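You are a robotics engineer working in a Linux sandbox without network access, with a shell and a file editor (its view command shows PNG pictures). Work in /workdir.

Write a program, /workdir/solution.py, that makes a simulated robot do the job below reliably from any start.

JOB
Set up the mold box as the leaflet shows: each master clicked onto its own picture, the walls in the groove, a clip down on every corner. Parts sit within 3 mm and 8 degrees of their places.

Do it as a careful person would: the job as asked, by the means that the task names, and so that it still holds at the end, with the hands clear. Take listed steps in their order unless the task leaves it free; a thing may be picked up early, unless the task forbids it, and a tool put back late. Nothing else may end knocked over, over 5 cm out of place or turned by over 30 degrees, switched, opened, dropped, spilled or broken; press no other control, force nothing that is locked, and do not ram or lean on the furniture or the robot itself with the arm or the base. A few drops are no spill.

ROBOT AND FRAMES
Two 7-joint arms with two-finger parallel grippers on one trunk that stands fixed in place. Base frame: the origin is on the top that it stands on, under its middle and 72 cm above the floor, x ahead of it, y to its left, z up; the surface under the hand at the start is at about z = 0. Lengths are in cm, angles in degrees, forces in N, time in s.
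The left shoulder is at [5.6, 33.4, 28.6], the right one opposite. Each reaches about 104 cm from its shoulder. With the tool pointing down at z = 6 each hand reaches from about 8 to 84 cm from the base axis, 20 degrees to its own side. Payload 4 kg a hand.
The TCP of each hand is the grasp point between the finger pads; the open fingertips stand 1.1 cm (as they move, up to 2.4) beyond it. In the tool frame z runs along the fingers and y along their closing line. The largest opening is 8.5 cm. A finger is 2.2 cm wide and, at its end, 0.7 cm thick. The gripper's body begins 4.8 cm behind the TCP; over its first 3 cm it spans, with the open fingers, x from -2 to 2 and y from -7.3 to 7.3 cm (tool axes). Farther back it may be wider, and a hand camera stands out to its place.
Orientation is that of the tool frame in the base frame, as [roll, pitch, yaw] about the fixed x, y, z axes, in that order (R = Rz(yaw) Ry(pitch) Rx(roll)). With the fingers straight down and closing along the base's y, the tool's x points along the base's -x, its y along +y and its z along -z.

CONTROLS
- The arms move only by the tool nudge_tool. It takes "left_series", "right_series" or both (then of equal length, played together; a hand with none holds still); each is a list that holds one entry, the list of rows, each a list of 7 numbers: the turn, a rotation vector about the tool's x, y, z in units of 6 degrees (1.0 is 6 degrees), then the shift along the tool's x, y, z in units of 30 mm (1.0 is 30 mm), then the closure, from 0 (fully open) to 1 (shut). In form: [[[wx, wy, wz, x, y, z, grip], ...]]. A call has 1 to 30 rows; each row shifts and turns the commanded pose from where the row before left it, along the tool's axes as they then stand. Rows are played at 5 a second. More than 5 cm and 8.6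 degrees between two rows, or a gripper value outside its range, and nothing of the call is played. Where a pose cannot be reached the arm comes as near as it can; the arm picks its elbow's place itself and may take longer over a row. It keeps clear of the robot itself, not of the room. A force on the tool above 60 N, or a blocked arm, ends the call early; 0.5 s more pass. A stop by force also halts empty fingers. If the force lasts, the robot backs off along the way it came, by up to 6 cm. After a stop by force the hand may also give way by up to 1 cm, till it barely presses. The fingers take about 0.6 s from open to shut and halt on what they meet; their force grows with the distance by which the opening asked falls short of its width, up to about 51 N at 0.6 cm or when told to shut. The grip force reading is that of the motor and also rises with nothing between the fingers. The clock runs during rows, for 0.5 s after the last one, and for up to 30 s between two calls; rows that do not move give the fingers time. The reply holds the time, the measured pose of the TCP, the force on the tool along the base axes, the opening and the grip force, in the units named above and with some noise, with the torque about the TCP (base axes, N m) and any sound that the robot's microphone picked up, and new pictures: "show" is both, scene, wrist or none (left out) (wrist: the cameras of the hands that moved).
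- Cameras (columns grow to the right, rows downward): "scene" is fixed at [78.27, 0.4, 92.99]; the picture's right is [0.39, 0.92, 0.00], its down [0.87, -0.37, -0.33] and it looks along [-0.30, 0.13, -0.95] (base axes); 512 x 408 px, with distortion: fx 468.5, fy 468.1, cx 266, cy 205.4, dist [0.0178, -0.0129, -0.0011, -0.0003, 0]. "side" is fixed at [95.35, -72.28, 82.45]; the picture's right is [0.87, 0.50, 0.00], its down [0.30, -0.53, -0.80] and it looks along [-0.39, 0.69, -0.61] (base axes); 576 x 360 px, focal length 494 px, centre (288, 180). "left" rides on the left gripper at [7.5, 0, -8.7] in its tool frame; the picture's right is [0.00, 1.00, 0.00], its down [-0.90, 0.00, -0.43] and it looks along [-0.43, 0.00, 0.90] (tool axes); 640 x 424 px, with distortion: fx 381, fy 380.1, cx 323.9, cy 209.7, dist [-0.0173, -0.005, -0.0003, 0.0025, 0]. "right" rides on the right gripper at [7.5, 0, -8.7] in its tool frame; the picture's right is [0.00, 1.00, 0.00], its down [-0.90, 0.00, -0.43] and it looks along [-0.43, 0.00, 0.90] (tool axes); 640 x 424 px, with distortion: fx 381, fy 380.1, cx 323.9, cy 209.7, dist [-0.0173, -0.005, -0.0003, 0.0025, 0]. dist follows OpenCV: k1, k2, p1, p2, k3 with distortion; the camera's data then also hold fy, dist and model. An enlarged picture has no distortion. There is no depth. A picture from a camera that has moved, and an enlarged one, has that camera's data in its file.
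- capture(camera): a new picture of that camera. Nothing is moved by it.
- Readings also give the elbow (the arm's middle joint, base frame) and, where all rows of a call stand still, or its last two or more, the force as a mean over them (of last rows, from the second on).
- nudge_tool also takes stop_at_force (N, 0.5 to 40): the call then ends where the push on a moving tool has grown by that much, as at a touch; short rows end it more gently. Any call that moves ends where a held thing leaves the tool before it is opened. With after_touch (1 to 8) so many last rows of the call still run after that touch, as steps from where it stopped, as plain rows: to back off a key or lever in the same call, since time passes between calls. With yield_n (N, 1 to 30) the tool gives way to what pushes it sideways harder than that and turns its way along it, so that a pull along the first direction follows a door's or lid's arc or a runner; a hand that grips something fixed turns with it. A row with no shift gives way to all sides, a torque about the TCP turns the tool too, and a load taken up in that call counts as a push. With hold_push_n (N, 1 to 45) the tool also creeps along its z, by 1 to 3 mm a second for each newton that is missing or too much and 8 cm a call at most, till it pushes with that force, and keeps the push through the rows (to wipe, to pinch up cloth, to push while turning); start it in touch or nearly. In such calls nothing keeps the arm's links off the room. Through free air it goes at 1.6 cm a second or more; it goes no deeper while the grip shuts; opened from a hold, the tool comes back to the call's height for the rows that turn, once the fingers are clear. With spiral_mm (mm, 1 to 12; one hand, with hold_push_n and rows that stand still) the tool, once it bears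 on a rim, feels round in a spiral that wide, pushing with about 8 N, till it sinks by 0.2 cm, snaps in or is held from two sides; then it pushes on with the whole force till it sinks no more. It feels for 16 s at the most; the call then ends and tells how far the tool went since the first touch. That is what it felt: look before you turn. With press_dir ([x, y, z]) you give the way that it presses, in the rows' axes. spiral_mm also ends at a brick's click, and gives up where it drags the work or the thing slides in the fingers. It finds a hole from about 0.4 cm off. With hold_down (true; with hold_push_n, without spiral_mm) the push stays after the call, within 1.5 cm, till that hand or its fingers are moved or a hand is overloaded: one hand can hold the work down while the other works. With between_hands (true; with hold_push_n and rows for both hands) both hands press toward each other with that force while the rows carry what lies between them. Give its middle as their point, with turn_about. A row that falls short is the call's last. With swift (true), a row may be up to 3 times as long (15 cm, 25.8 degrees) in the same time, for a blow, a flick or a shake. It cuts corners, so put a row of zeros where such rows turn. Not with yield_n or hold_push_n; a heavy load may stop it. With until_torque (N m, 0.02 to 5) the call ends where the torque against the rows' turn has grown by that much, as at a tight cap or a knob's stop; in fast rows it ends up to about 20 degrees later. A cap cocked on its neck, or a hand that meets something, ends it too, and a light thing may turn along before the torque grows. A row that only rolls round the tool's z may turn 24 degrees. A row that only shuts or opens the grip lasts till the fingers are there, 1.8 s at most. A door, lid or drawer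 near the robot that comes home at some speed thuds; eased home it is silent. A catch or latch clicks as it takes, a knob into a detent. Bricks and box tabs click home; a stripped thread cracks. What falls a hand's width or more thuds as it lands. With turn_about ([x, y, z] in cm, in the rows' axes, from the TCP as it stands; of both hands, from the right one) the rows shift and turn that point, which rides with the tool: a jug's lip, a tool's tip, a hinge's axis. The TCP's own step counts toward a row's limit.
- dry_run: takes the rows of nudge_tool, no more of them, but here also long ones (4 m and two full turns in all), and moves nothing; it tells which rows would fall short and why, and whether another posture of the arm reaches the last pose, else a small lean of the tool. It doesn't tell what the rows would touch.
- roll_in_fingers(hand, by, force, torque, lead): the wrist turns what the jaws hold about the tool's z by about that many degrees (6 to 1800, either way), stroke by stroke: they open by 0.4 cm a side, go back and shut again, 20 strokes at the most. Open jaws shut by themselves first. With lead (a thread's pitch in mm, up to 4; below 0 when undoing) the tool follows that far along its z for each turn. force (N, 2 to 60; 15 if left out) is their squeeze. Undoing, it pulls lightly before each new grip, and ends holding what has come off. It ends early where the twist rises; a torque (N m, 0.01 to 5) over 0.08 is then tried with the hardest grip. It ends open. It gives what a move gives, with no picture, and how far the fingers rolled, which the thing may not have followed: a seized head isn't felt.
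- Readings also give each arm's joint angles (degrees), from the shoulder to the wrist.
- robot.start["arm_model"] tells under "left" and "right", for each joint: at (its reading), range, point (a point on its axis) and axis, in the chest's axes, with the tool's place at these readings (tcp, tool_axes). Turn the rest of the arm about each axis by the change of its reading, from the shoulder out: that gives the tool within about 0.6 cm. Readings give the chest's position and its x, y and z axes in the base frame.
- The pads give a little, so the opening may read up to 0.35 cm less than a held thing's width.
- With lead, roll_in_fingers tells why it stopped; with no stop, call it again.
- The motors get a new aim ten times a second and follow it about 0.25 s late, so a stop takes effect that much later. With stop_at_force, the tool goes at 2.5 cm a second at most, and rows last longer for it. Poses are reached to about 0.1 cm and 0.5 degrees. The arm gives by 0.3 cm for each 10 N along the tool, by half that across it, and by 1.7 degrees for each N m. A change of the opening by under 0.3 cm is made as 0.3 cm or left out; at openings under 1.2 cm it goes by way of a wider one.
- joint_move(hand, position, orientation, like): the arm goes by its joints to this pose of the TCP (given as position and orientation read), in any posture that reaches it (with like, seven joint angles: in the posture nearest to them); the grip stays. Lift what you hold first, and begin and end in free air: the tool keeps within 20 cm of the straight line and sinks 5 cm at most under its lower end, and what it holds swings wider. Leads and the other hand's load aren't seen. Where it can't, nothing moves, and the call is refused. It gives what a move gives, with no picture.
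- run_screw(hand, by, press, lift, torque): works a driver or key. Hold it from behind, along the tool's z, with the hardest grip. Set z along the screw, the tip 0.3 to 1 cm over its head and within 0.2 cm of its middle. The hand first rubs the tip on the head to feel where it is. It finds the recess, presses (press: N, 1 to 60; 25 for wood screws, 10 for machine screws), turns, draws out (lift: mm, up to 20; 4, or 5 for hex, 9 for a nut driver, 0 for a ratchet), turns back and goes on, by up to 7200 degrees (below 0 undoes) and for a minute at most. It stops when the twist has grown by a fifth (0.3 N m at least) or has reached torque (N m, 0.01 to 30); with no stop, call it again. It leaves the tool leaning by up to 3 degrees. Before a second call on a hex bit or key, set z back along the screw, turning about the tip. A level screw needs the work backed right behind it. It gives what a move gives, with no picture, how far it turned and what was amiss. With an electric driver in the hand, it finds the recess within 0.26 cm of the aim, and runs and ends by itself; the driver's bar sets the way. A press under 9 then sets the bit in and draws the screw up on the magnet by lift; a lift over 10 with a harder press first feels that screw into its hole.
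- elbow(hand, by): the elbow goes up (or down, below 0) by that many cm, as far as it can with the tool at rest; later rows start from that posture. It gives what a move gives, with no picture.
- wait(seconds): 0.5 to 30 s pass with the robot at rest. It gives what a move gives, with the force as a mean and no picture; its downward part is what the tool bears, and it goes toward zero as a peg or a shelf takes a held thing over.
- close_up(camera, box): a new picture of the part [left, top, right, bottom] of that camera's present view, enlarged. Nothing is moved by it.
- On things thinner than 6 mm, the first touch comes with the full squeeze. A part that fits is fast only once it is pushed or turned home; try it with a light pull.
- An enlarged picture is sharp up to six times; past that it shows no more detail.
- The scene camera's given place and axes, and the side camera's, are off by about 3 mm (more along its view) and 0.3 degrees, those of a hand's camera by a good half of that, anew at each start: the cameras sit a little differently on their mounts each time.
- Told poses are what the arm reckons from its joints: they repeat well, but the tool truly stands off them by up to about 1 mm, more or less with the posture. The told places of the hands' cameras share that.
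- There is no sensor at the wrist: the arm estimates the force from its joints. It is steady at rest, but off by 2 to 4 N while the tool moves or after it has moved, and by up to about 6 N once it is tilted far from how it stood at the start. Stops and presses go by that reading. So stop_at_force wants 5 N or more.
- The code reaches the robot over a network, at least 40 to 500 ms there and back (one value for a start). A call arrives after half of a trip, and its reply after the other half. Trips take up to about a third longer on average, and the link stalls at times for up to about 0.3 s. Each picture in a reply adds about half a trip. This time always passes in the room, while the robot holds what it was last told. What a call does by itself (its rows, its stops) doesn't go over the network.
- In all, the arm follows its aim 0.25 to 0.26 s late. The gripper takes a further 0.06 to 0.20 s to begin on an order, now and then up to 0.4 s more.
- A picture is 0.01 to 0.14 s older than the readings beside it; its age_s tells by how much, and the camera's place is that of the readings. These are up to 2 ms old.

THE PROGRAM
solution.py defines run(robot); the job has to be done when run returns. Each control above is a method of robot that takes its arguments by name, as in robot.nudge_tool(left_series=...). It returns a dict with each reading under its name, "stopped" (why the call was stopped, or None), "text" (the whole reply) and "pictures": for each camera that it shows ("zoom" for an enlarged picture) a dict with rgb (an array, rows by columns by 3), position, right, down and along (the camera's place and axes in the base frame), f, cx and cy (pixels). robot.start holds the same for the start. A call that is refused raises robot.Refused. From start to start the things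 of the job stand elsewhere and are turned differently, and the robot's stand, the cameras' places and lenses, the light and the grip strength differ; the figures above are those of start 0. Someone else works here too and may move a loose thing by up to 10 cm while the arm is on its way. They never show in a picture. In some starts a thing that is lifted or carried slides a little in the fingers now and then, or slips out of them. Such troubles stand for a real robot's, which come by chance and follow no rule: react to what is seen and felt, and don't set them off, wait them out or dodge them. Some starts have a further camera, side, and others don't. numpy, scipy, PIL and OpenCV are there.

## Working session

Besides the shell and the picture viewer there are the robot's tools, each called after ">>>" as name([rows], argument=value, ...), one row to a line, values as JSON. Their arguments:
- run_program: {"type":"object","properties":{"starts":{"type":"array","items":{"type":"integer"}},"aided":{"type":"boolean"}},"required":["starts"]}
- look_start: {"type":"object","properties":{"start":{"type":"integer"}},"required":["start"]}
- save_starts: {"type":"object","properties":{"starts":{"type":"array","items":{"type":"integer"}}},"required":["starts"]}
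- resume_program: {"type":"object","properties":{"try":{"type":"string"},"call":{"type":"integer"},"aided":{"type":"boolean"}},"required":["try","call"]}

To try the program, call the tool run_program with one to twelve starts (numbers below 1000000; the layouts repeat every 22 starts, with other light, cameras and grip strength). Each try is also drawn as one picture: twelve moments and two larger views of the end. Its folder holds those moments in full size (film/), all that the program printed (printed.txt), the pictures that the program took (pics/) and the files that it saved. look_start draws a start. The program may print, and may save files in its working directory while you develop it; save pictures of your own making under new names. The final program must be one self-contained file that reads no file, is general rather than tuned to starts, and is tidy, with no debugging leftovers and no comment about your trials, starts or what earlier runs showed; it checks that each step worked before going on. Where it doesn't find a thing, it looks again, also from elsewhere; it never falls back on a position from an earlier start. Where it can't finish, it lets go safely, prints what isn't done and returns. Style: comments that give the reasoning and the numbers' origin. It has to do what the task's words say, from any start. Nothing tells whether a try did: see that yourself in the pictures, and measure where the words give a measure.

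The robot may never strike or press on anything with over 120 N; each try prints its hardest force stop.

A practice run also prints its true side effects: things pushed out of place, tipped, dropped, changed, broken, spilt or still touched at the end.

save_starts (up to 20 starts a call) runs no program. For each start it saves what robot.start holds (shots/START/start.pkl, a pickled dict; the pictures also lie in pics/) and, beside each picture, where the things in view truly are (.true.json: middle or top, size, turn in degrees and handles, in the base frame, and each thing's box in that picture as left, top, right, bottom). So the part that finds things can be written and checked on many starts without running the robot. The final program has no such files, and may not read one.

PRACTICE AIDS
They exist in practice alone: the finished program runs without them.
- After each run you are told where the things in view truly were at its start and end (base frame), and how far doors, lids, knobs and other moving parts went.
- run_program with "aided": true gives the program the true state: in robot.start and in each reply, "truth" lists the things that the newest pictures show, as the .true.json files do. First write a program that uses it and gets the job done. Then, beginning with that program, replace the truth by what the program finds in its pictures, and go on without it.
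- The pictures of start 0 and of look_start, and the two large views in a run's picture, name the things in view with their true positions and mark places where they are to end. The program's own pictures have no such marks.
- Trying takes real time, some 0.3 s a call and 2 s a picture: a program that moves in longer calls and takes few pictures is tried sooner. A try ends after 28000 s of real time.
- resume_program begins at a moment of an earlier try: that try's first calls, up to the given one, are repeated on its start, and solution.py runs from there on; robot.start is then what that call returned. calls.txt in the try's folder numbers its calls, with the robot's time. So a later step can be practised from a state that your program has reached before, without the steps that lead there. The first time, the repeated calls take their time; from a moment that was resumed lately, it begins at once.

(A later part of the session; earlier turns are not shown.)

```bash
cd /workdir; cat src/30_vision.py
```

```text
# --------------------------------------------------------------------------------- vision

class View:
    """A picture without distortion, and the pose of its camera (right, down, along)."""

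    def __init__(self, picture, correction=Pose(), blockers=()):
        rgb = np.ascontiguousarray(picture["rgb"], np.uint8)
        self.f = picture["f"]
        self.centre = np.array([picture["cx"], picture["cy"]]) - 0.5  # pixels count from a corner
        if "dist" in picture:
            K = np.array([[self.f, 0, self.centre[0]], [0, self.f, self.centre[1]], [0, 0, 1]])
            lens = K.copy()
            lens[1, 1] = picture.get("fy", self.f)
            rgb = cv2.undistort(rgb, lens, np.array(picture["dist"], float), None, K)
        self.rgb = rgb
        self.smooth = cv2.GaussianBlur(rgb.astype(np.float32), (0, 0), 0.9)
        self.size = np.array(rgb.shape[1::-1])
        u, _, vt = np.linalg.svd(np.array([picture["right"], picture["down"], picture["along"]]).T)
        self.told = Pose(picture["position"], u @ vt)
        self.camera = self.told @ correction
        self.blockers = list(blockers)

    def project(self, points):
        local = (points - self.camera.p) @ self.camera.R
        return self.f * local[..., :2] / np.maximum(local[..., 2:], 1e-3) + self.centre

    def ray(self, pixel):
        return unit(self.camera.R @ np.append((pixel - self.centre) / self.f, 1))

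    def on_level(self, pixel, z):
        ray = self.ray(pixel)
        return self.camera.p + ray * (z - self.camera.p[2]) / ray[2]

    def shows(self, points):
        pixels = self.project(points)
        seen = ((pixels > 3) & (pixels < self.size - 4)).all(1)
        for box in self.blockers:
            seen &= ~box.hides(points, self.camera.p)
        return seen

    def summed(self, image, points):
        """The image's sum over the outline of the points, for each square centimetre there."""
        mask = np.zeros(image.shape, np.uint8)
        cv2.fillConvexPoly(mask, cv2.convexHull(np.clip(self.project(points), -1e4, 1e4).round().astype(np.int32)), 1)
        return (image * mask).sum() * (np.linalg.norm(points.mean(0) - self.camera.p) / self.f) ** 2

    def sample(self, pixels, image=None):
        pixels = np.asarray(pixels, np.float32)
        return cv2.remap(self.smooth if image is None else image, pixels[..., 0], pixels[..., 1],
                         cv2.INTER_LINEAR, borderMode=cv2.BORDER_REPLICATE)


EDGE_STEP = 3.0  # grey levels a pixel at which a step counts as half an edge; grain gives 1


def edge_offsets(shape, pose, view, reach):
    """Looks across each visible model edge, by about reach cm, for an edge in the picture.

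    Returns the points, the direction in space in which each was measured, how far off the
    picture's edge lies (cm), how clear it is (0 to 1) and the length that the point stands for.
    """
    index = np.flatnonzero(shape.visible(pose.inverse()(view.camera.p)))
    index = index[view.shows(pose(shape.points[index]))]
    points = pose(shape.points[index])
    if len(points) == 0:
        return points, points, *np.zeros((3, 0))
    pixels = view.project(points)
    along = view.project(points + 0.01 * shape.tangents[index] @ pose.R.T) - pixels
    scale = view.f / np.maximum((points - view.camera.p) @ view.camera.R[:, 2], 1.0)
    lengths = shape.lengths[index] * np.minimum(np.linalg.norm(along, axis=1) / (0.01 * scale), 1)
    along = unit(along)
    across = along[:, ::-1] * (1, -1)
    spread = np.maximum(reach * scale, 1.2)[:, None]
    steps = np.arange(-int(2.2 * spread.max()) - 3, int(2.2 * spread.max()) + 4)
    lines = pixels[:, None] + steps[:, None] * across[:, None]
    profile = sum(view.sample(lines + side * along[:, None]) for side in (-2, 0, 2)) / 3
    slope = np.linalg.norm(profile[:, 2:] - profile[:, :-2], axis=2) / 2
    before, here, after = slope[:, :-2], slope[:, 1:-1], slope[:, 2:]
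    peak = (here >= before) & (here > after)
    offsets = steps[2:-2] + 0.5 * (before - after) / np.minimum(before - 2 * here + after, -1e-6)
    clear = peak * here ** 2 / (here ** 2 + EDGE_STEP ** 2) * np.exp(-0.5 * (offsets / spread) ** 2)
    chosen = np.arange(len(points)), clear.argmax(1)
    normals = across @ view.camera.R[:, :2].T
    rays = points - view.camera.p
    normals -= np.outer((normals * rays).sum(1) / (rays @ view.camera.R[:, 2]), view.camera.R[:, 2])
    return points, normals, np.where(peak[chosen], offsets[chosen], 0) / scale, clear[chosen], lengths


class Fit:
    """A pose and how well the pictures bear it out.

    quality is the share of the model's visible edges that were found. merit ranks rival
    poses: it is the length of edge found less the length of edge missed.
    """

    def __init__(self, shape, pose, views, tolerance=0.04):
        found = [edge_offsets(shape, pose, view, tolerance)[3:] for view in views]
        clear, lengths = (np.concatenate(v) for v in zip(*found))
        self.pose = pose
        self.length = lengths.sum()
        self.quality = clear @ lengths / max(self.length, 1e-6)
        self.merit = (self.quality - 0.45) * self.length


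def best(fits):
    return max(fits, key=lambda fit: fit.merit, default=None)


def solve(J, offsets, weights, reach, damping, pull=0.0):
    """The step that best explains the offsets; those that stay large count less."""
    step = np.zeros(J.shape[1])
    for _ in range(4):
        trust = weights / (1 + ((offsets - J @ step) / (0.4 * reach)) ** 2)
        step = np.linalg.solve(J.T @ (J * trust[:, None]) + np.diag(damping), J.T @ (trust * offsets) + pull)
    return step


def nudged(pose, step):
    return Pose(pose.p + step[3:], turn(np.degrees(step[:3])) @ pose.R)


def motions(turns, shifts):
    """Rows (turn in radians, shift; base axes) for turning about and shifting along these axes."""
    return np.array([[*axis, 0, 0, 0] for axis in turns] + [[0, 0, 0, *axis] for axis in shifts])


def refine(shape, pose, views, reaches, freedom=np.eye(6)):
    """Draws the model's edges onto the pictures' edges, searching less far in each round."""
    for reach in reaches:
        points, normals, offsets, clear, lengths = (
            np.concatenate(v) for v in zip(*[edge_offsets(shape, pose, view, reach) for view in views]))
        if len(points) < 8:
            break
        J = np.c_[np.cross(points - pose.p, normals), normals] @ freedom.T
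        damping = np.full(len(freedom), 0.02 * reach)  # holds still what the edges don't determine
        pose = nudged(pose, solve(J, offsets, lengths * clear, reach, damping) @ freedom)
    return pose


def calibrate(views, plate):
    """How a hand's camera sits on its mount, and where the plate is, from views all round it."""
    seat = np.zeros(6)
    prior = 0.02 ** 2 / np.repeat([np.radians(0.2), 0.2], 3) ** 2  # edge noise over the mount's play
    for reach in (0.3, 0.3) + COARSE + FINE:
        rows = []
        for view in views:
            view.camera = camera = view.told @ nudged(Pose(), seat)
            points, normals, offsets, clear, lengths = edge_offsets(PLATE, plate, view, reach)
            rows.append(np.c_[np.c_[np.cross(points - plate.p, normals), normals] @ SLIDING.T,
                              -np.cross(points - camera.p, normals) @ camera.R, -normals @ camera.R,
                              offsets, lengths * clear])
        rows = np.vstack(rows)
        step = solve(rows[:, :9], rows[:, 9], rows[:, 10], reach,
                     np.r_[np.full(3, 1e-3), prior], np.r_[np.zeros(3), -prior * seat])
        plate, seat = nudged(plate, step[:3] @ SLIDING), seat + step[3:]
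    return nudged(Pose(), seat), plate


SLIDING = motions([Z], [X, Y])  # of what lies on a level surface
COARSE, FINE = (0.2, 0.14, 0.1, 0.07), (0.07, 0.05, 0.035, 0.025, 0.025)
BINS = 8  # edge directions that the searches tell apart


def edge_maps(image, blur):
    """For each of BINS directions, how near each pixel is to an edge that runs that way."""
    gx, gy = (cv2.Sobel(image, cv2.CV_32F, *order, scale=1 / 8) for order in ((1, 0), (0, 1)))
    xx, yy, xy = (gx * gx).sum(2), (gy * gy).sum(2), (gx * gy).sum(2)
    strength, direction = xx + yy, 0.5 * np.arctan2(2 * xy, xx - yy) + np.pi / 2
    strength = strength / (strength + (2 * EDGE_STEP) ** 2)
    return np.array([cv2.GaussianBlur(strength * np.cos(direction - np.pi * k / BINS) ** 12, (0, 0), blur)
                     for k in range(BINS)], np.float32)


def direction_bins(along):
    return np.round(np.arctan2(along[..., 1], along[..., 0]) * BINS / np.pi).astype(int) % BINS


def slid(shape, poses, view, shifts):
    """Of all the poses under all the shifts, the one whose edges lie best on the picture's.

    Unlike refine, this isn't caught by a neighbouring edge that runs the same way.
    """
    maps = edge_maps(view.smooth, max(0.05 * view.f / np.linalg.norm(poses[0].p - view.camera.p), 1.2))
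    found = []
    for pose in poses:
        index = np.flatnonzero(shape.visible(pose.inverse()(view.camera.p)))
        index = index[view.shows(pose(shape.points[index]))]
        points = pose(shape.points[index])
        along = view.project(points + 0.01 * shape.tangents[index] @ pose.R.T) - view.project(points)
        pixels = np.clip(np.round(view.project(points + shifts[:, None])).astype(int), 0, view.size - 1)
        scores = maps[direction_bins(along), pixels[..., 1], pixels[..., 0]] @ (
            shape.lengths[index] * np.linalg.norm(along, axis=1))
        found.append((scores.max(), pose.shifted(shifts[scores.argmax()])))
    return max(found, key=lambda pair: pair[0])[1]


def sphere(count):
    """Directions spread evenly over the sphere."""
    z = 1 - (2 * np.arange(count) + 1) / count
    a = np.pi * (3 - 5 ** 0.5) * np.arange(count)
    return np.c_[np.sqrt(1 - z * z) * np.cos(a), np.sqrt(1 - z * z) * np.sin(a), z]


def search(shape, view, near, slack, count, attitudes=None):
    """The likeliest poses of a part within slack cm of near, in one of the attitudes or in any.

    The picture is re-projected to look straight at the part. Its edges as seen from each
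    direction (12 degrees apart) are then tried at every roll and shift.
    """
    scale, roll = (12, 10) if shape.radius < 3 else (5, 5)  # pixels a centimetre; degrees
    distance = np.linalg.norm(near - view.camera.p)
    axes = turn(swing(view.camera.R[:, 2], near - view.camera.p)) @ view.camera.R
    shifts = int(slack * scale)
    half = int(1.2 * shape.radius * scale) + shifts + 2
    grid = (np.mgrid[-half:half + 1, -half:half + 1][::-1].transpose(1, 2, 0) / scale) @ axes[:, :2].T + near
    blurred = cv2.GaussianBlur(view.smooth, (0, 0), 0.35 * view.f / distance / scale)
    maps = edge_maps(view.sample(view.project(grid), blurred), 0.8)
    maps = (maps - 0.12) * view.shows(grid.reshape(-1, 3)).reshape(grid.shape[:2])
    windows = np.lib.stride_tricks.sliding_window_view(maps, (2 * shifts + 1,) * 2, axis=(1, 2))
    if attitudes is None:
        rolls = turn(np.outer(np.arange(0, 360, roll), Z))
        facings = [rolls @ turn(swing(eye, -Z)) for eye in sphere(290)
                   if heading(eye) % 360 <= 360 / len(shape.symmetry)]
    else:
        facings = [(axes.T @ R)[None] for R in attitudes]
    guesses = []
    for facing in facings:
        seen = np.flatnonzero(shape.visible(-distance * facing[0, 2]))
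        points = shape.points[seen] @ facing.swapaxes(1, 2)
        along = shape.tangents[seen] @ facing.swapaxes(1, 2)
        weights = (shape.lengths[seen] * np.linalg.norm(along[0, :, :2], axis=1)).astype(np.float32)
        cells = np.round(scale * points[..., :2] / (1 + points[..., 2:] / distance)).astype(int) + half - shifts
        cells = np.clip(cells, 0, windows.shape[1] - 1)
        scores = np.einsum("rnij,n->rij", windows[direction_bins(along), cells[..., 1], cells[..., 0]], weights)
        scores = scores.reshape(len(facing), -1)
        guesses += zip(scores.max(1), scores.argmax(1), facing)
    guesses.sort(key=lambda guess: -guess[0])
    poses = [Pose(near + axes[:, :2] @ (np.array(divmod(shift, 2 * shifts + 1)[::-1]) - shifts) / scale, axes @ R)
             for _, shift, R in guesses[:40 * count]]
    return distinct(shape, poses, count)


def scan(view, image, inside, outside, places, yaws):
    """Of the level poses on a grid, the one in which the image is evenly high at the inside
    points and evenly low at the outside ones."""
    found = []
    for yaw in yaws:
        values = []
        for points in (inside, outside):
            points = places[:, None] + points @ turn(yaw * Z).T
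            hidden = ~view.shows(points.reshape(-1, 3)).reshape(points.shape[:2])
            values.append(np.ma.array(view.sample(view.project(points), image), mask=hidden))
        high, low = values
        scores = (high.mean(1) - low.mean(1) - (high.std(1) + low.std(1)) / 2) * high.count(1) ** 0.3
        found.append((scores.filled(-1e9).max(), yaw, scores.filled(-1e9).argmax()))
    _, yaw, index = max(found)
    return flat(*places[index], yaw)


def lattice(xs, ys, z):
    return np.array([(x, y, z) for x in xs for y in ys])


def square(half, step):
    return lattice(*[np.arange(-half, half + step / 2, step)] * 2, 0)


def border(a, b, z=0.0, spacing=2.0):
    """Points along a level rectangle."""
    return Shape(drawn(rectangle(a, b), z), spacing=spacing).points


def alike(shape, a, b, distance=0.4, angle=20):
    return np.linalg.norm(a.p - b.p) < distance and turned(shape.nearest_twin(a, b), b) < angle


def distinct(shape, poses, count):
    kept = []
    for pose in poses:
        if len(kept) < count and not any(alike(shape, pose, other) for other in kept):
            kept.append(pose)
    return kept
```

```bash
cd /workdir; cat src/40_robot.py src/50_bench.py
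```

```text
# ---------------------------------------------------------------------------------- robot

class Setback(Exception):
    """A step didn't go as planned; the job goes on after a fresh look."""


FULL_OPENING = 8.5
WRIST = 28.0  # from the TCP back to the wrist's joints
UPPER_ARM, FOREARM = 42.1, 31.4


def fingertip(opening):
    """How far the fingertips stand beyond the TCP; each swings on a link 5.75 cm long."""
    return np.sqrt(5.75 ** 2 - (opening / 2 - 0.55) ** 2) - 3.3


def fingers(narrow, wide):
    """Boxes in the tool frame around pads, finger ends and links, between two openings."""
    tip, inner, outer = fingertip(narrow), narrow / 2, wide / 2
    return [box for s in (-1, 1) for box in (
        Box.between((-1.1, s * inner, tip - 3.75), (1.1, s * (outer + 0.7), tip)),
        Box.between((-0.8, s * inner, tip - 3.75), (0.8, s * (outer + 1.35), tip - 0.55)),
        Box.between((-2.0, s * inner, -7.8), (2.0, s * (outer + 3.2), tip - 3.75)))]


HAND_BODY = [Box.between((-4.6, -4.6, -WRIST - 4), (4.6, 4.6, -5.5)),
             Box.between((-7.0, -3.5, -13.0), (0.0, 3.5, -7.0)),
             Box.between((0.0, -4.6, -18.0), (10.5, 4.6, -6.5))]  # the camera


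def tool_axes(yaw, lean=(0, 0, 0)):
    return turn(lean) @ turn(yaw * Z) @ DOWN


def yaw_and_lean(R):
    lean = swing(-Z, R[:, 2])
    return heading((turn(-lean) @ R @ DOWN)[:, 0]), lean


def rows_through(poses, closure):
    return [[*(turn_vector(a.R.T @ b.R) / 6).tolist(), *((b.p - a.p) @ a.R / 3).tolist(), closure]
            for a, b in zip(poses, poses[1:])]


class Camera:
    """A fixed camera, or with a hand the one that rides on it."""

    def __init__(self, robot, name, hand=None):
        self.robot, self.name, self.hand = robot, name, hand
        self.frame = View(robot.start["pictures"][name])
        self.mount = hand.pose.inverse() @ self.frame.told if hand else self.frame.told
        self.correction = Pose()

    def whole(self):
        return self.view(self.robot.capture(camera=self.name), self.name)

    def zoom(self, points, margin):
        """An enlarged picture that shows the points with margin cm around them."""
        self.frame.camera = self.hand.pose @ self.mount if self.hand else self.mount
        points = np.reshape(points, (-1, 3))
        pixels = self.frame.project(points)
        border = margin * self.frame.f / np.linalg.norm(points.mean(0) - self.frame.camera.p)
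        box = np.clip([pixels.min(0) - border, pixels.max(0) + border], 0, self.frame.size)
        if (box[1] - box[0]).min() < 12:
            return self.whole()
        return self.view(self.robot.close_up(camera=self.name, box=box.astype(int).ravel().tolist()), "zoom")

    def view(self, reply, name):
        view = View(reply["pictures"][name], self.correction)
        if self.hand:
            self.hand.correct(view.told @ self.mount.inverse())
            view.blockers = moved(fingers(self.hand.opening, self.hand.opening), self.hand.pose)
        return view


class Hand:
    """One arm. Its moves start from the measured pose, so a repeated move closes the loop."""

    def __init__(self, robot, side):
        self.robot, self.side = robot, side
        self.snapped = False
        self.error = Pose()
        self.note(robot.start)
        self.outward = 1 if side == "left" else -1
        self.shoulder = self.reply["chest position"] + np.array(self.reply["arm_model"][side]["point"][1])
        self.closure = 0.0
        self.parked = False
        self.load = None
        self.camera = Camera(robot, side, self)

    def reading(self, name):
        return np.array(self.reply[f"{self.side}_{name}"], float)

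    def note(self, reply):
        self.reply = reply
        self.reckoned = Pose(self.reading("position"),
                             Rotation.from_euler("xyz", self.reading("orientation"), degrees=True).as_matrix())
        self.pose = Pose(self.reckoned.p + self.error.p, self.error.R @ self.reckoned.R)
        self.snapped |= "snap" in reply["text"] or "click" in reply["text"]

    def correct(self, pose):
        """The readings and the camera's told pose differ by about 1 mm, with the posture. Things
        are measured by the camera, so the readings that follow are shifted to agree with it."""
        self.error = Pose(pose.p - self.reckoned.p, pose.R @ self.reckoned.R.T)
        self.pose = pose

    @property
    def opening(self):
        return float(self.reading("gripper_width"))

    def boxes(self, pose):
        """The room that the hand and its load take up in this pose."""
        boxes = fingers(self.opening, self.opening) + HAND_BODY
        if self.load:
            boxes.append(self.load.part.shape.box.moved(self.load.held))
        return moved(boxes, pose)

    def limbs(self, pose):
        """Upper arm and forearm as vectors, with the elbow straight up."""
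        reach = pose.p - WRIST * pose.R[:, 2] - self.shoulder
        span = np.linalg.norm(reach)
        rise = np.arccos(min((UPPER_ARM ** 2 + span ** 2 - FOREARM ** 2) / (2 * UPPER_ARM * span), 0.999))
        upper = UPPER_ARM * turn(np.degrees(rise) * unit(np.cross(reach, Z))) @ unit(reach)
        return upper, reach - upper

    def upper_arm(self, pose):
        upper = self.limbs(pose)[0]
        return Box(Pose(self.shoulder + 0.6 * upper, turn(swing(X, upper))), (0.4 * UPPER_ARM, 4, 4))

    def twist(self, pose, near=160):
        """The tool's turn about its own axis. The last joint reads about 160 less this."""
        twist = self.outward * heading(-self.limbs(pose)[1] @ pose.R)
        return (twist - near + 180) % 360 - 180 + near

    def strain(self, pose):
        """0 for a comfortable pose, 1 and more near a joint's limit, infinite beyond it."""
        upper, forearm = self.limbs(pose)
        # Each row: a measure, where it begins to be uncomfortable, and its limit.
        shares = [(value - easy) / (limit - easy) for value, easy, limit in (
            (np.linalg.norm(upper + forearm), 55, 72.5),
            (np.linalg.norm(upper + forearm), 38, 26),
            (abs(self.twist(pose) - 160), 110, 150),
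            (angle_between(forearm, pose.R[:, 2]), 95, 114),
            (angle_between(forearm, pose.R[:, 2]), 30, 12))]
        return np.inf if max(shares) > 1 else 2 * (np.maximum(shares, 0) ** 2).sum()

    def facing(self, p, twist):
        """The pose with the fingers down at p and this twist."""
        return Pose(p, tool_axes(heading(p - self.shoulder) + self.outward * twist))

    def path(self, stops, step=4.0, angle=8.0):
        """Poses from the present one through the stops, turning the way the last joint allows."""
        poses = [self.pose]
        twist = self.twist(self.pose, 160 - self.reading("joint angles")[6])
        for a, b in zip(poses + stops, stops):
            (yaw, lean), (end_yaw, end_lean) = yaw_and_lean(a.R), yaw_and_lean(b.R)

            def between(t, spin):
                return Pose(a.p + t * (b.p - a.p), tool_axes(yaw + t * spin, lean + t * (end_lean - lean)))

            spin, start = (end_yaw - yaw + 180) % 360 - 180, twist
            for t in (0.25, 0.5, 0.75, 1):
                twist = self.twist(between(t, spin), twist)
            if abs(twist - start) > 15:
                spin += self.outward * (self.twist(b) - twist)
                twist = self.twist(b)
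            count = int(max(np.linalg.norm(b.p - a.p) / step,
                            (abs(spin) + np.linalg.norm(end_lean - lean)) / angle)) + 1
            poses += [between(t, spin) for t in np.linspace(0, 1, count + 1)[1:]]
        return poses

    def can_pass(self, *stops):
        """Asks the robot whether the arm could go through these poses."""
        for coarseness in (1, 2, 4):
            rows = rows_through(self.path(list(stops), 15 * coarseness, 40 * coarseness), self.closure)
            if len(rows) <= 30:
                break
        try:
            return "fall short" not in self.robot.dry_run(**{f"{self.side}_series": [rows]})["text"]
        except self.robot.Refused:
            return True  # too long to be tried; each move checks its own arrival

    def play(self, rows, **options):
        """Plays rows and returns why they were stopped, or None."""
        self.parked = False
        for i in range(0, len(rows), 30):
            self.note(self.robot.nudge_tool(**{f"{self.side}_series": [rows[i:i + 30]]}, **options))
            if self.load and abs(self.opening - self.load.width) > 0.2:
                part = self.load.part
                part.keyed = part.kind != "star"
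                if self.opening < 0.25:
                    self.load = None
                raise Setback(f"the {part.kind} slipped {'in' if self.load else 'out of'} the fingers")
            if self.reply["stopped"]:
                return self.reply["stopped"]
        return None

    def stay(self, count, **options):
        return self.play([[0.0] * 6 + [self.closure]] * count, **options)

    def move(self, *stops, step=4.0):
        """A move through free air."""
        poses = self.path(list(stops), step)
        stopped = self.play(rows_through(poses + poses[-1:] * 2, self.closure))  # two rows to come to rest
        if stopped:
            raise Setback(f"the {self.side} arm was stopped: {stopped}")

    def settle(self, goal, within=0.03):
        """Repeats a move until the joints' friction no longer holds the tool off the goal."""
        for _ in range(5):
            if np.linalg.norm(goal.p - self.pose.p) < within and turned(goal, self.pose) < 15 * within:
                return
            self.move(goal)
        if np.linalg.norm(goal.p - self.pose.p) > within + 0.5 or turned(goal, self.pose) > 15 * within + 4:
            raise Setback(f"the {self.side} arm doesn't reach its goal")

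    def feel(self, goal, force=7, step=0.3):
        """Goes slowly towards the goal, and tells whether it met something on the way."""
        return self.play(rows_through(self.path([goal], step), self.closure), stop_at_force=force) is not None

    def jaws(self, opening):
        self.closure = float(np.clip(1 - opening / FULL_OPENING, 0, 1))
        self.stay(3)

# ---------------------------------------------------------------------------------- bench

KIT = {"star": 1, "heart": 1, "drop": 1, "long wall": 2, "short wall": 2, "clip": 4}
WALLS = ("long wall", "short wall")
SMALL_PARTS = ("star", "heart", "drop", "clip")
# The share of a model's edges that a true fit finds. Walls show fewer, being translucent.
CONVINCING = {"star": 0.75, "heart": 0.75, "drop": 0.75, "clip": 0.68, "long wall": 0.5, "short wall": 0.5}
HUES = (-12, 25, 55, 222)  # pink, orange, yellow and blue, where the board is grey
LEAFLET_LEAN = Pose(R=turn(-27 * X))  # about its lower edge, which is the x axis of its frame
LEAFLET = Box.between((-21.5, -0.8, 0), (21.5, 1.5, 30.2)).moved(LEAFLET_LEAN)
TABLE = Box.between((0, -100, -10), (120, 100, 0))
PLATE_BOX = Box.between((*PLATE_HALF, 0), (-PLATE_HALF[0], -PLATE_HALF[1], BOARD_TOP - PLATE_TOP))
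HOLDER = Box.between((-2.9, -0.8, -WALL_HALF), (2.9, 0.8, 1.4 - WALL_HALF))  # in its wall's frame


def tealness(image):
    red, green, blue = np.moveaxis(image, 2, 0)
    return np.minimum(green, blue) - red - 0.5 * abs(blue - green)


class Part:
    def __init__(self, kind, pose):
        self.kind, self.shape, self.pose = kind, SHAPES[kind], pose
        self.seat = None  # its pose in the plate's frame, once it is in place
        self.keyed = kind != "star"  # whether it is known how its socket is turned
        self.seen_close = False

    @property
    def box(self):
        return self.shape.box.moved(self.pose)


class Bench:
    """Where the things on the table are believed to be."""

    def __init__(self):
        self.plate = self.board = self.leaflet = None
        self.parts, self.holders = [], []

    @property
    def loose(self):
        return [part for part in self.parts if not part.seat]

    def missing(self):
        return [kind for kind, count in KIT.items() if sum(part.kind == kind for part in self.parts) < count]

    def note_holder(self, part):
        """A wall that stands on the board stands in a holder, which stays there."""
        if part.kind in WALLS and part.pose.tilt() < 10 and abs(part.pose.p[2] - BOARD_TOP - WALL_HALF) < 0.3:
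            holder = HOLDER.moved(part.pose)
            self.holders = [holder] + [other for other in self.holders if gap([holder], [other]) > 0]

    def ground(self, points):
        """The height of plate, board or table under the points; rims count for the lower one."""
        heights = np.zeros(len(points))
        for pose, half, top in ((self.board, BOARD_HALF, BOARD_TOP), (self.plate, PLATE_HALF, PLATE_TOP)):
            heights[(abs(pose.inverse()(points)[:, :2]) < np.subtract(half, 0.5)).all(1)] = top
        return heights

    def hover(self, shape, pose):
        """How far the part is above the ground."""
        corners = pose(shape.corners)
        return (corners[:, 2] - self.ground(corners)).min()

    def grounded(self, shape, pose, eye):
        """The pose slid along the line of sight until the part touches the ground."""
        ray = pose.p - eye
        for _ in range(2):
            pose = pose.shifted(-ray * self.hover(shape, pose) / ray[2])
        return pose

    def obstacles(self, but=None):
        """Everything that stands on the table or the board."""
        return [PLATE_BOX.moved(self.plate), LEAFLET.moved(self.leaflet), *self.holders,
                *[part.box for part in self.parts if part is not but]]

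    def clearance(self, boxes, but=None):
        """How clear the boxes are; the ground's height is known better, so its gap counts more."""
        return min(3 * gap(boxes, [TABLE, BOARD.box.moved(self.board), PLATE_BOX.moved(self.plate)]),
                   gap(boxes, self.obstacles(but)[1:]))

    def put_plate(self, pose):
        self.plate = pose
        for part in self.parts:
            if part.seat:
                part.pose = pose @ part.seat

    def find_plate(self, view):
        """Roughly where the white plate is, anywhere in reach."""
        return scan(view, view.smooth.min(2), np.vstack([border(6.9, 5.15), border(4.8, 3.0)]), border(9.2, 7.4),
                    lattice(np.arange(20, 75, 0.7), np.arange(-40, 40, 0.7), PLATE_TOP), range(0, 180, 6))

    def find_board(self, view):
        """The board lies round the plate, and is bluer than the wooden table."""
        board = scan(view, view.smooth[..., 2] / (view.smooth[..., 0] + 1), border(29.3, 15.3), border(31, 17),
                     square(12, 0.6) + (*self.plate.p[:2], BOARD_TOP),
                     heading(self.plate.R[:, 0]) + np.arange(-15, 16, 1.5))
        self.board = refine(BOARD, board, [view], (0.5, 0.4, 0.3, 0.2, 0.2), SLIDING)

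    def find_leaflet(self, view):
        """The white leaflet leans back from the board's long edge that is nearer the robot."""
        def margin(half_width, bottom):
            return LEAFLET_LEAN([(x, 0, bottom) for x in np.linspace(-half_width, half_width, 16)]
                                + [(s * half_width, 0, z) for s in (-1, 1) for z in np.arange(2, 16, 1.5)])

        front = self.board @ flat(0, 0, 0, 0 if self.board.R[:, 1] @ self.board.p < 0 else 180)
        white = cv2.morphologyEx(view.smooth.min(2), cv2.MORPH_CLOSE, np.ones((5, 5)))
        self.leaflet = scan(view, white, margin(20.3, 0.7), margin(22, -1),
                            front(lattice(np.arange(-22, 22, 0.7), np.arange(15, 34, 0.7), -BOARD_TOP)),
                            heading(front.R[:, 0]) + np.arange(-16, 17, 2))

    def fits(self, kind, view, guesses):
        """The fits near the guesses, for a part that rests on something.

        A picture tells a part's distance only to about 2 %. Within that the part is taken to
        touch the ground, and to lie flat unless a tilted pose fits clearly better.
        """
        shape, eye, fits = SHAPES[kind], view.camera.p, []
        for guess in guesses:
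            if kind in WALLS and abs(guess.R[2]).max() > 0.9999:
                guess = self.grounded(shape, guess, eye)
                pose = slid(shape, [Pose(guess.p, turn(yaw * Z) @ guess.R) for yaw in np.arange(-4, 4.1, 1)],
                            view, square(0.4, 0.05))
            else:
                pose = refine(shape, guess, [view], COARSE + FINE)
            up = max((*pose.R.T, *-pose.R.T), key=lambda axis: axis[2])
            hover, doubt = self.hover(shape, pose), 0.15 + 0.025 * np.linalg.norm(pose.p - eye)
            if angle_between(up, Z) < 25:
                level = self.grounded(shape, Pose(pose.p, turn(swing(up, Z)) @ pose.R), eye)
                if kind in WALLS and level.tilt() > 170:  # its top and bottom look nearly the same
                    level = level @ Pose(R=turn(180 * X))
                fits.append(Fit(shape, refine(shape, level, [view], COARSE[2:] + FINE, SLIDING), [view]))
                fits[-1].merit += 0.05 * fits[-1].length
            if abs(hover) < doubt and angle_between(up, Z) > (20 if kind in WALLS else 9):
                fits.append(Fit(shape, pose, [view]))
                fits[-1].pose = self.grounded(shape, pose, eye)
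            elif doubt < hover < 7:
                fits.append(Fit(shape, pose, [view]))
                fits[-1].merit -= 0.1 * fits[-1].length
        return fits

    def identify(self, kinds, view, near, slack):
        """Which of the kinds lies within slack of near, and how, as (kind, fit).

        A tilted pane can look like any other, so walls are first tried standing and lying flat.
        Edge-on, their length shows mainly in how much of the teal patch they cover.
        """
        rounds, found = [[(near, None)]], []
        if kinds == WALLS:
            rounds.insert(0, [(view.on_level(view.project(near), BOARD_TOP + height),
                               [turn(yaw * Z) @ turn(tilt * X) for yaw in range(0, 180, 3)])
                              for tilt, height in ((0, WALL_HALF), (90, 0.25))])
            image = view.smooth * self.white_balance(view)
            pane = np.clip(np.maximum(tealness(image) / 8, image.mean(2) / 25 - 5), 0, 1) - 0.35
        for searches in rounds:
            for kind, (middle, attitudes) in itertools.product(kinds, searches):
                for fit in self.fits(kind, view, search(SHAPES[kind], view, middle, slack, 3 if attitudes else 8, attitudes)):
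                    found.append((kind, fit))
                    if kinds == WALLS:
                        fit.merit += 6 * view.summed(pane, fit.pose(SHAPES[kind].corners))
            kind, fit = max(found, key=lambda pair: pair[1].merit, default=(None, None))
            if fit and fit.quality > CONVINCING[kind]:
                break
        return kind, fit

    def white_balance(self, view):
        """The factors that turn the board into a grey of 100."""
        points = self.board(lattice(np.arange(-29, 29, 0.5), np.arange(-15, 15, 0.5), 0))
        points = points[view.shows(points) & (self.ground(points) == BOARD_TOP)]
        colours = view.sample(view.project(points)[None])[0] if len(points) > 50 else view.smooth.reshape(-1, 3)
        return 100 / np.maximum(np.median(colours, axis=0), 1)

    def spots(self, view):
        """Places in a wide picture that stand out from the surface around them, likeliest
        first, each with the kinds of part that it might be."""
        xs, ys = np.arange(-42, 42, 0.25), np.arange(-26, 26, 0.25)
        grid = self.board(lattice(xs, ys, 1.0))
        valid = view.shows(grid) & ~LEAFLET.moved(self.leaflet).hides(grid, view.camera.p)
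        image = view.sample(view.project(grid).reshape(len(xs), len(ys), 2), view.rgb) * self.white_balance(view)
        valid = cv2.erode(valid.reshape(image.shape[:2]).astype(np.uint8), np.ones((5, 5), np.uint8))
        grid = grid.reshape(image.shape)
        teal = valid * (tealness(image) > 6)
        _, _, stats, middles = cv2.connectedComponentsWithStats(
            cv2.morphologyEx(teal.astype(np.uint8), cv2.MORPH_CLOSE, np.ones((5, 5), np.uint8)))
        found = [(1000 + area, view.on_level(view.project(grid[int(row), int(column)]), 3.4), WALLS)
                 for area, (column, row) in zip(stats[1:, 4], middles[1:]) if area > 25]
        # A median filter keeps the board's straight edges, but wipes out the parts.
        step = image - 2.0 * cv2.medianBlur(np.clip(image / 2, 0, 255).astype(np.uint8), 41)
        light = step.mean(2)
        salience = cv2.GaussianBlur(np.linalg.norm(step - light[..., None], axis=2)
                                    + 0.25 * np.maximum(light, 0), (0, 0), 3.0) * valid
        hue, saturation, _ = np.moveaxis(cv2.cvtColor(cv2.GaussianBlur(image, (0, 0), 2), cv2.COLOR_RGB2HSV), 2, 0)
        for index in map(tuple, np.argwhere((salience == cv2.dilate(salience, np.ones((9, 9)))) & (salience > 5))):
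            off = abs((np.subtract(HUES, hue[index]) + 180) % 360 - 180).min()
            found.append((salience[index] * (0.3 + saturation[index] * (off < 25)), grid[index], SMALL_PARTS))
        return [spot[1:] for spot in sorted(found, key=lambda spot: -spot[0])]
```

```bash
cd /workdir; cat src/60_grips.py src/70_survey.py
```

```text
# ---------------------------------------------------------------------------------- grips

# The lines along which a part sits steadily between the pads: an angle, and a point on the
# line. They meet two points against one, a flat against a curve, or two flats or curves.
STEADY_PINCHES = {
    "heart": [(90, (0, 0)), (0, (0, 0.535)), (-41, (-0.69, 0.535)), (41, (0.69, 0.535))],
    "star": [(90 + 72 * i, (0, 0)) for i in range(5)],
    "drop": [(90, (0, 0)), (0, (0, -0.4)), (25, (0, -0.4)), (-25, (0, -0.4))],
    "clip": [(0, (0, 0)), (90, (0, 0))],
}
SPARE = 0.45  # between each open pad and the part, at the least
TOUCH_DOWN = 0.25  # a leaning fingertip may meet the ground this much before the part does


class Grip:
    """A pose of the tool in a part's frame. Only a neat one serves to put the part in place."""

    def __init__(self, shape, middle, across, along, reach, shift, cost, neat=False):
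        spans = shape.corners @ across
        self.width = np.ptp(spans)
        R = np.c_[np.cross(across, along), across, along]
        middle = middle + across * ((spans.max() + spans.min()) / 2 - middle @ across)
        self.pose = Pose(middle + R @ (shift, 0, reach - fingertip(self.width)), R)
        self.cost, self.neat = cost, neat

    def boxes(self, tool):
        return moved(fingers(self.width, self.width + 2 * SPARE) + HAND_BODY, tool)

    def can_stand(self, shape):
        """Whether the hand stays above the ground when it stands the part up."""
        tool = stood(shape, self.pose) @ self.pose
        return tool.R[2, 2] < -0.5 and gap(self.boxes(tool), [Box.between((-99, -99, -99), (99, 99, -TOUCH_DOWN))]) > 0.11


def stood(shape, tool):
    """How a part is put down on the ground, for this pose of the tool in its frame. Where the
    hand would have to lean far, the part is left tipped by up to 20 degrees, and settles flat."""
    excess = np.clip(angle_between(tool.R[:, 2], -Z) - 25, 0, 20)
    pose = Pose(R=turn(excess * unit(np.cross(tool.R[:, 2], -Z))))
    return pose.shifted(-pose(shape.corners)[:, 2].min() * Z)


def small_grips(kind):
    """Pinches across a master or clip, from all round, with the fingertips by reach beyond its
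    middle. The deepest leaves them 3 mm above a master's base, or 9 mm below a clip's top."""
    pinches = [(angle, point, 0) for angle, point in STEADY_PINCHES[kind]]
    if kind != "clip":
        pinches += [(angle, (0, 0), 2) for angle in range(5, 180, 15)]
    deepest = 0.1 if kind == "clip" else 0.25
    for (angle, point, cost), lean, sign, less in itertools.product(
            pinches, range(-165, 181, 15), (-1, 1), (0, 0.15, 0.35)):
        across = sign * turn(angle * Z) @ X
        for shift in (0,) if lean % 180 == 0 else (0, -0.4, 0.4):
            yield Grip(SHAPES[kind], np.array([*point, 0.0]), across, turn(lean * across) @ -Z, deepest - less,
                       shift, cost + 4 * less + abs(shift), neat=cost == lean == 0 and less < 0.2)


def wall_grips(kind):
    """Pinches of a wall's faces from its top edge, and of its edges for when it lies flat."""
    shape = SHAPES[kind]
    for sign, x in itertools.product((-1, 1), (0, -1, 1, -2, 2)):
        yield Grip(shape, np.array([x, 0, WALL_HALF]), sign * Y, -Z, 2.2, 0, abs(x), neat=abs(x) < 2)
        for along in (-Y, Y):
            yield Grip(shape, np.array([1.1 * x, 0, 0]), sign * Z, along, 0.13, 0, 1)


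GRIPS = {kind: list((wall_grips if kind in WALLS else small_grips)(kind)) for kind in KIT}

# Where each part belongs in the plate's frame, in the leaflet's order. The star goes first
# because it may have to be held any way round, for which it needs room on both sides.
WALL_Z = WALL_HALF - GROOVE_DEPTH
SEATS = ([(kind, flat(PEG_X[kind], 0, MASTER_HALF)) for kind in ("star", "heart", "drop")]
         + [("long wall", flat(0, s * GROOVE_Y, WALL_Z)) for s in (-1, 1)]
         + [("short wall", flat(s * GROOVE_X, 0, WALL_Z, 90)) for s in (-1, 1)]
         + [("clip", flat(x, y, WALL_Z + WALL_HALF - CLIP_SLOT + CLIP_HALF)) for x, y in rectangle(GROOVE_X, GROOVE_Y)])
CLIP_LEFT_TO_PRESS = 0.45  # a wall passes under one finger, so a clip is let go this far above its seat


class Load:
    """A part in a hand."""

    def __init__(self, part, held, width, grip):
        self.part, self.held, self.width, self.grip = part, held, width, grip


# -------------------------------------------------------------------------- moving about

OVER_ALL = Box.between((0, -100, 0), (120, 100, 7.2))  # the finished box is 7 cm high
RESTING_JOINTS = [-13, 8, 0, 88, 0, 84, 145]  # elbow up and a little outward, for either arm


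class Robot:
    """The arms and cameras at the bench: getting about, and finding things."""

    def __init__(self, robot):
        self.robot = robot
        self.hands = [Hand(robot, side) for side in ("left", "right")]
        self.cameras = [Camera(robot, name) for name in ("scene", "side") if name in robot.start["pictures"]]
        self.bench = Bench()
        self.oriented = False
        self.mirages = []  # what a far camera took for a part, and a close look didn't find

    def other(self, hand):
        return self.hands[hand is self.hands[0]]

    def route(self, hand, goal):
        """Up, across and down to the goal, no higher than needed, so that nothing can fall far."""
        obstacles = [OVER_ALL]
        if self.bench.leaflet:
            obstacles.append(LEAFLET.moved(self.bench.leaflet))
        if not self.other(hand).parked:
            obstacles += self.other(hand).boxes(self.other(hand).pose)
        for height in range(10 if self.bench.leaflet else 36, 39, 2):
            up, across = hand.pose.raised(height), goal.raised(height)
            poses = hand.path([up, across], 6, 20)[len(hand.path([up], 6, 20)) - 1:]
            if all(gap(hand.boxes(pose), obstacles) > 0.8 for pose in poses):
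                break
        return [up, across, goal]

    def travel(self, hand, goal, alone=True):
        if alone:
            self.park(self.other(hand))
        hand.move(*self.route(hand, goal))
        hand.settle(goal, 0.3)

    def park(self, hand):
        """Takes the hand aside, out of the scene camera's view, and resets the arm's posture."""
        if hand.parked:
            return
        hand.move(*self.route(hand, hand.facing(np.array([42, 42 * hand.outward, 36]), 35)))
        if abs(hand.reading("joint angles") - RESTING_JOINTS).max() > 30:
            try:
                hand.note(self.robot.joint_move(hand=hand.side, position=hand.reading("position").tolist(),
                                                orientation=hand.reading("orientation").tolist(), like=RESTING_JOINTS))
            except self.robot.Refused:
                pass  # the arm works in its present posture too
        hand.parked = True

    def handiest(self, p):
        return min(self.hands, key=lambda hand: hand.strain(hand.facing(p, 160)))

    def sight_plate(self, camera, guess, load=None):
        """The plate's pose in an enlarged picture, or None if it isn't near the guess."""
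        view = camera.zoom(guess(PLATE.corners), 2.0)
        view.blockers += [part.shape.box.moved(guess @ part.seat) for part in self.bench.parts if part.seat]
        if load:
            view.blockers.append(load)
        fits = [Fit(PLATE, refine(PLATE, guess, [view], COARSE + FINE, SLIDING), [view])]
        if fits[0].quality < 0.85 or not self.bench.plate:
            # Only the pictures tell its ends apart; once they are covered, it is known anyway.
            for end in (0,) if any(part.seat for part in self.bench.parts) else (0, 180):
                near = slid(PLATE, [guess @ flat(0, 0, 0, end + yaw) for yaw in np.arange(-7.5, 8, 1.5)], view, square(1.8, 0.12))
                fits.append(Fit(PLATE, refine(PLATE, near, [view], COARSE + FINE, SLIDING), [view]))
        fit = best(fits)
        dbg('plate', camera.name, [round(f.quality, 2) for f in fits], round(fit.length), D(guess.inverse() @ fit.pose), view=view, items=[(PLATE, fit.pose)])  #dbg
        return fit.pose if fit.quality > 0.65 and fit.length > 15 else None

    def find_plate(self):
        for camera in self.cameras * 2:
            pose = self.bench.plate and self.sight_plate(camera, self.bench.plate)
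            if not pose:
                guess = self.bench.find_plate(camera.whole())
                if self.bench.plate and turned(guess, self.bench.plate) > 90:
                    guess = guess @ flat(0, 0, 0, 180)
                pose = self.sight_plate(camera, guess)
            if pose:
                return self.bench.put_plate(pose)
        raise Setback("the plate isn't to be seen")

    def get_bearings(self):
        """Finds plate, board and leaflet, and uses the plate to correct every camera's pose."""
        bench = self.bench
        for hand in self.hands:
            self.park(hand)
        self.find_plate()
        view = self.cameras[0].whole()
        bench.find_board(view)
        bench.find_leaflet(view)
        for hand in self.hands:
            views, mounts = [], []
            for twist in (40, 150, 260):
                self.travel(hand, hand.facing(bench.plate.p + 12 * Z, twist))
                if not views:
                    bench.plate = self.sight_plate(hand.camera, bench.plate) or bench.plate
                views.append(hand.camera.zoom(bench.plate(PLATE.corners), 2.0))
                mounts.append(hand.reckoned.inverse() @ views[-1].told)
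            hand.camera.mount = mean_pose(mounts)
            hand.camera.correction, bench.plate = calibrate(views, bench.plate)
            dbg('calibrated', D(hand.camera.correction), D(bench.plate), Fit(PLATE, bench.plate, views).quality)  #dbg
            if Fit(PLATE, bench.plate, views).quality < 0.75:
                hand.camera.correction = Pose()
                raise Setback("the plate has moved")
        self.park(hand)
        for camera in self.cameras:
            seen = self.sight_plate(camera, bench.plate)
            if seen and np.linalg.norm(seen.p - bench.plate.p) < 2:
                camera.correction = camera.mount.inverse() @ bench.plate @ seen.inverse() @ camera.mount @ camera.correction
        view = self.cameras[0].whole()
        bench.find_board(view)
        bench.find_leaflet(view)
        self.oriented = True

    def picture_of(self, camera, points, margin, but=None):
        """An enlarged picture that knows which walls and holders are in the way."""
        view = camera.zoom(points, margin)
        view.blockers += [part.box for part in self.bench.parts if part.kind in WALLS and part is not but]
        view.blockers += self.bench.holders
        return view

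    def sight_part(self, camera, part):
        """Looks for a loose part where it is believed to be. Returns the picture if it is there."""
        bench, wall = self.bench, part.kind in WALLS
        view = self.picture_of(camera, part.pose(part.shape.corners), 2.5 if wall else 1.5, part)
        kind, fit = part.kind, best(bench.fits(part.kind, view, [slid(part.shape, [part.pose], view, square(0.8, 0.05))]))
        if wall or not fit or fit.quality < CONVINCING[kind] + 0.05:
            other_kind, other = bench.identify(WALLS if wall else [kind], view, part.pose.p, 2.8 if wall else 1.4)
            if other and (wall or not fit or other.merit > fit.merit):
                kind, fit = other_kind, other
        dbg('sight', camera.name, kind, fit and (round(fit.quality, 2), D(fit.pose), D(part.pose.inverse() @ fit.pose)), truth(part.kind, part.pose), view=view, items=[(SHAPES[kind], fit.pose if fit else part.pose)])  #dbg
        if not fit or fit.quality < CONVINCING[kind] - 0.08:
            return None
        part.kind, part.shape = kind, SHAPES[kind]
        part.keyed &= kind != "star" or alike(part.shape, fit.pose, part.pose, 1.0, 15)
        part.pose = part.shape.nearest_twin(fit.pose, part.pose)
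        part.seen_close |= bool(camera.hand)
        bench.note_holder(part)
        return view

    def discover(self, camera):
        """Examines what stands out in a camera's view until the kit is complete.

        A hand's camera also checks what only the far ones have seen, and overrules them.
        """
        bench, close = self.bench, bool(camera.hand)
        for spot, kinds in bench.spots(camera.whole())[:25]:
            wall = kinds == WALLS
            known = [part for part in bench.parts if (part.kind in WALLS) == wall
                     and gap([Box(Pose(spot), (0, 0, 0))], [part.box]) < 0.4]
            if not set(kinds) & set(bench.missing()) or any(part.seat or part.seen_close or not close for part in known):
                continue
            view = self.picture_of(camera, spot, 10 if wall else 3.5, *known[:1])
            kind, fit = bench.identify(kinds, view, spot, 4 if wall else 1.4)
            dbg('spot', camera.name, np.round(spot, 1), fit and (kind, round(fit.quality, 2), round(fit.length), D(fit.pose), truth(kind, fit.pose)), view=view, items=[(SHAPES[kind], fit.pose)] if fit else [])  #dbg
            if not fit or fit.quality < CONVINCING[kind] or fit.length < 6:
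                continue
            part = Part(kind, fit.pose)
            part.seen_close = close
            # From afar a picture on the plate looks like its master.
            doubts = self.mirages + [Part(name, bench.plate @ flat(x, 0, MASTER_HALF)) for name, x in PEG_X.items()]
            if not close and any(doubt.kind == kind and alike(part.shape, doubt.pose, part.pose, 1.0) for doubt in doubts):
                continue
            same = [other for other in bench.parts if np.linalg.norm(other.pose.p - part.pose.p) < (2.8 if wall else 1.0)
                    and (other.kind in WALLS) == wall]
            if any(other.seat or other.seen_close or not close for other in same):
                continue
            bench.parts = [other for other in bench.parts if other not in same]
            if kind in bench.missing():
                bench.parts.append(part)
                bench.note_holder(part)

    def survey(self):
        """Checks the loose parts from afar and finds the missing ones, from close by if need be."""
        bench = self.bench
        for hand in self.hands:
            self.park(hand)
        self.find_plate()
        for part in bench.loose:
            if not self.sight_part(self.cameras[0], part):
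                bench.parts.remove(part)
        for camera in self.cameras:
            if bench.missing():
                self.discover(camera)
        for x, y in itertools.product((0, -22, 22), (-9, 9)):
            if bench.missing():
                hand = self.handiest(bench.board((x, y, 0)))
                self.travel(hand, self.overlook(hand, bench.board((x, y, 0)), 24, 20))
                self.discover(hand.camera)

    def overlook(self, hand, point, height, twist):
        """A pose above the point, moved off the leaflet as far as need be."""
        for shift in range(0, 20, 2):
            pose = hand.facing(point + height * Z - shift * self.bench.leaflet.R[:, 1], twist)
            if gap(hand.boxes(pose), [LEAFLET.moved(self.bench.leaflet)]) > 2:
                break
        return pose

    def sits(self, camera, part, seat):
        """Whether a picture shows the part in this seat. Being too high shows as a shift, since
        the camera looks at a slant."""
        pose, shape = self.bench.plate @ seat, part.shape.silhouette() if part.kind in WALLS else part.shape
        view = camera.zoom(pose(shape.corners), 1.0)
        if part.kind in WALLS:
            view.blockers += [other.box for other in self.bench.parts if other.seat and other is not part]
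        fit = Fit(shape, refine(shape, slid(shape, [pose], view, square(0.5, 0.05)), [view], COARSE[2:] + FINE, SLIDING), [view])
        dbg('sits', camera.name, part.kind, round(fit.quality, 2), round(fit.length), D(pose.inverse() @ fit.pose), truth(part.kind, pose), view=view, items=[(shape, fit.pose)])  #dbg
        return fit.quality > CONVINCING[part.kind] - 0.15 and alike(shape, fit.pose, pose, 0.3, 8)
```

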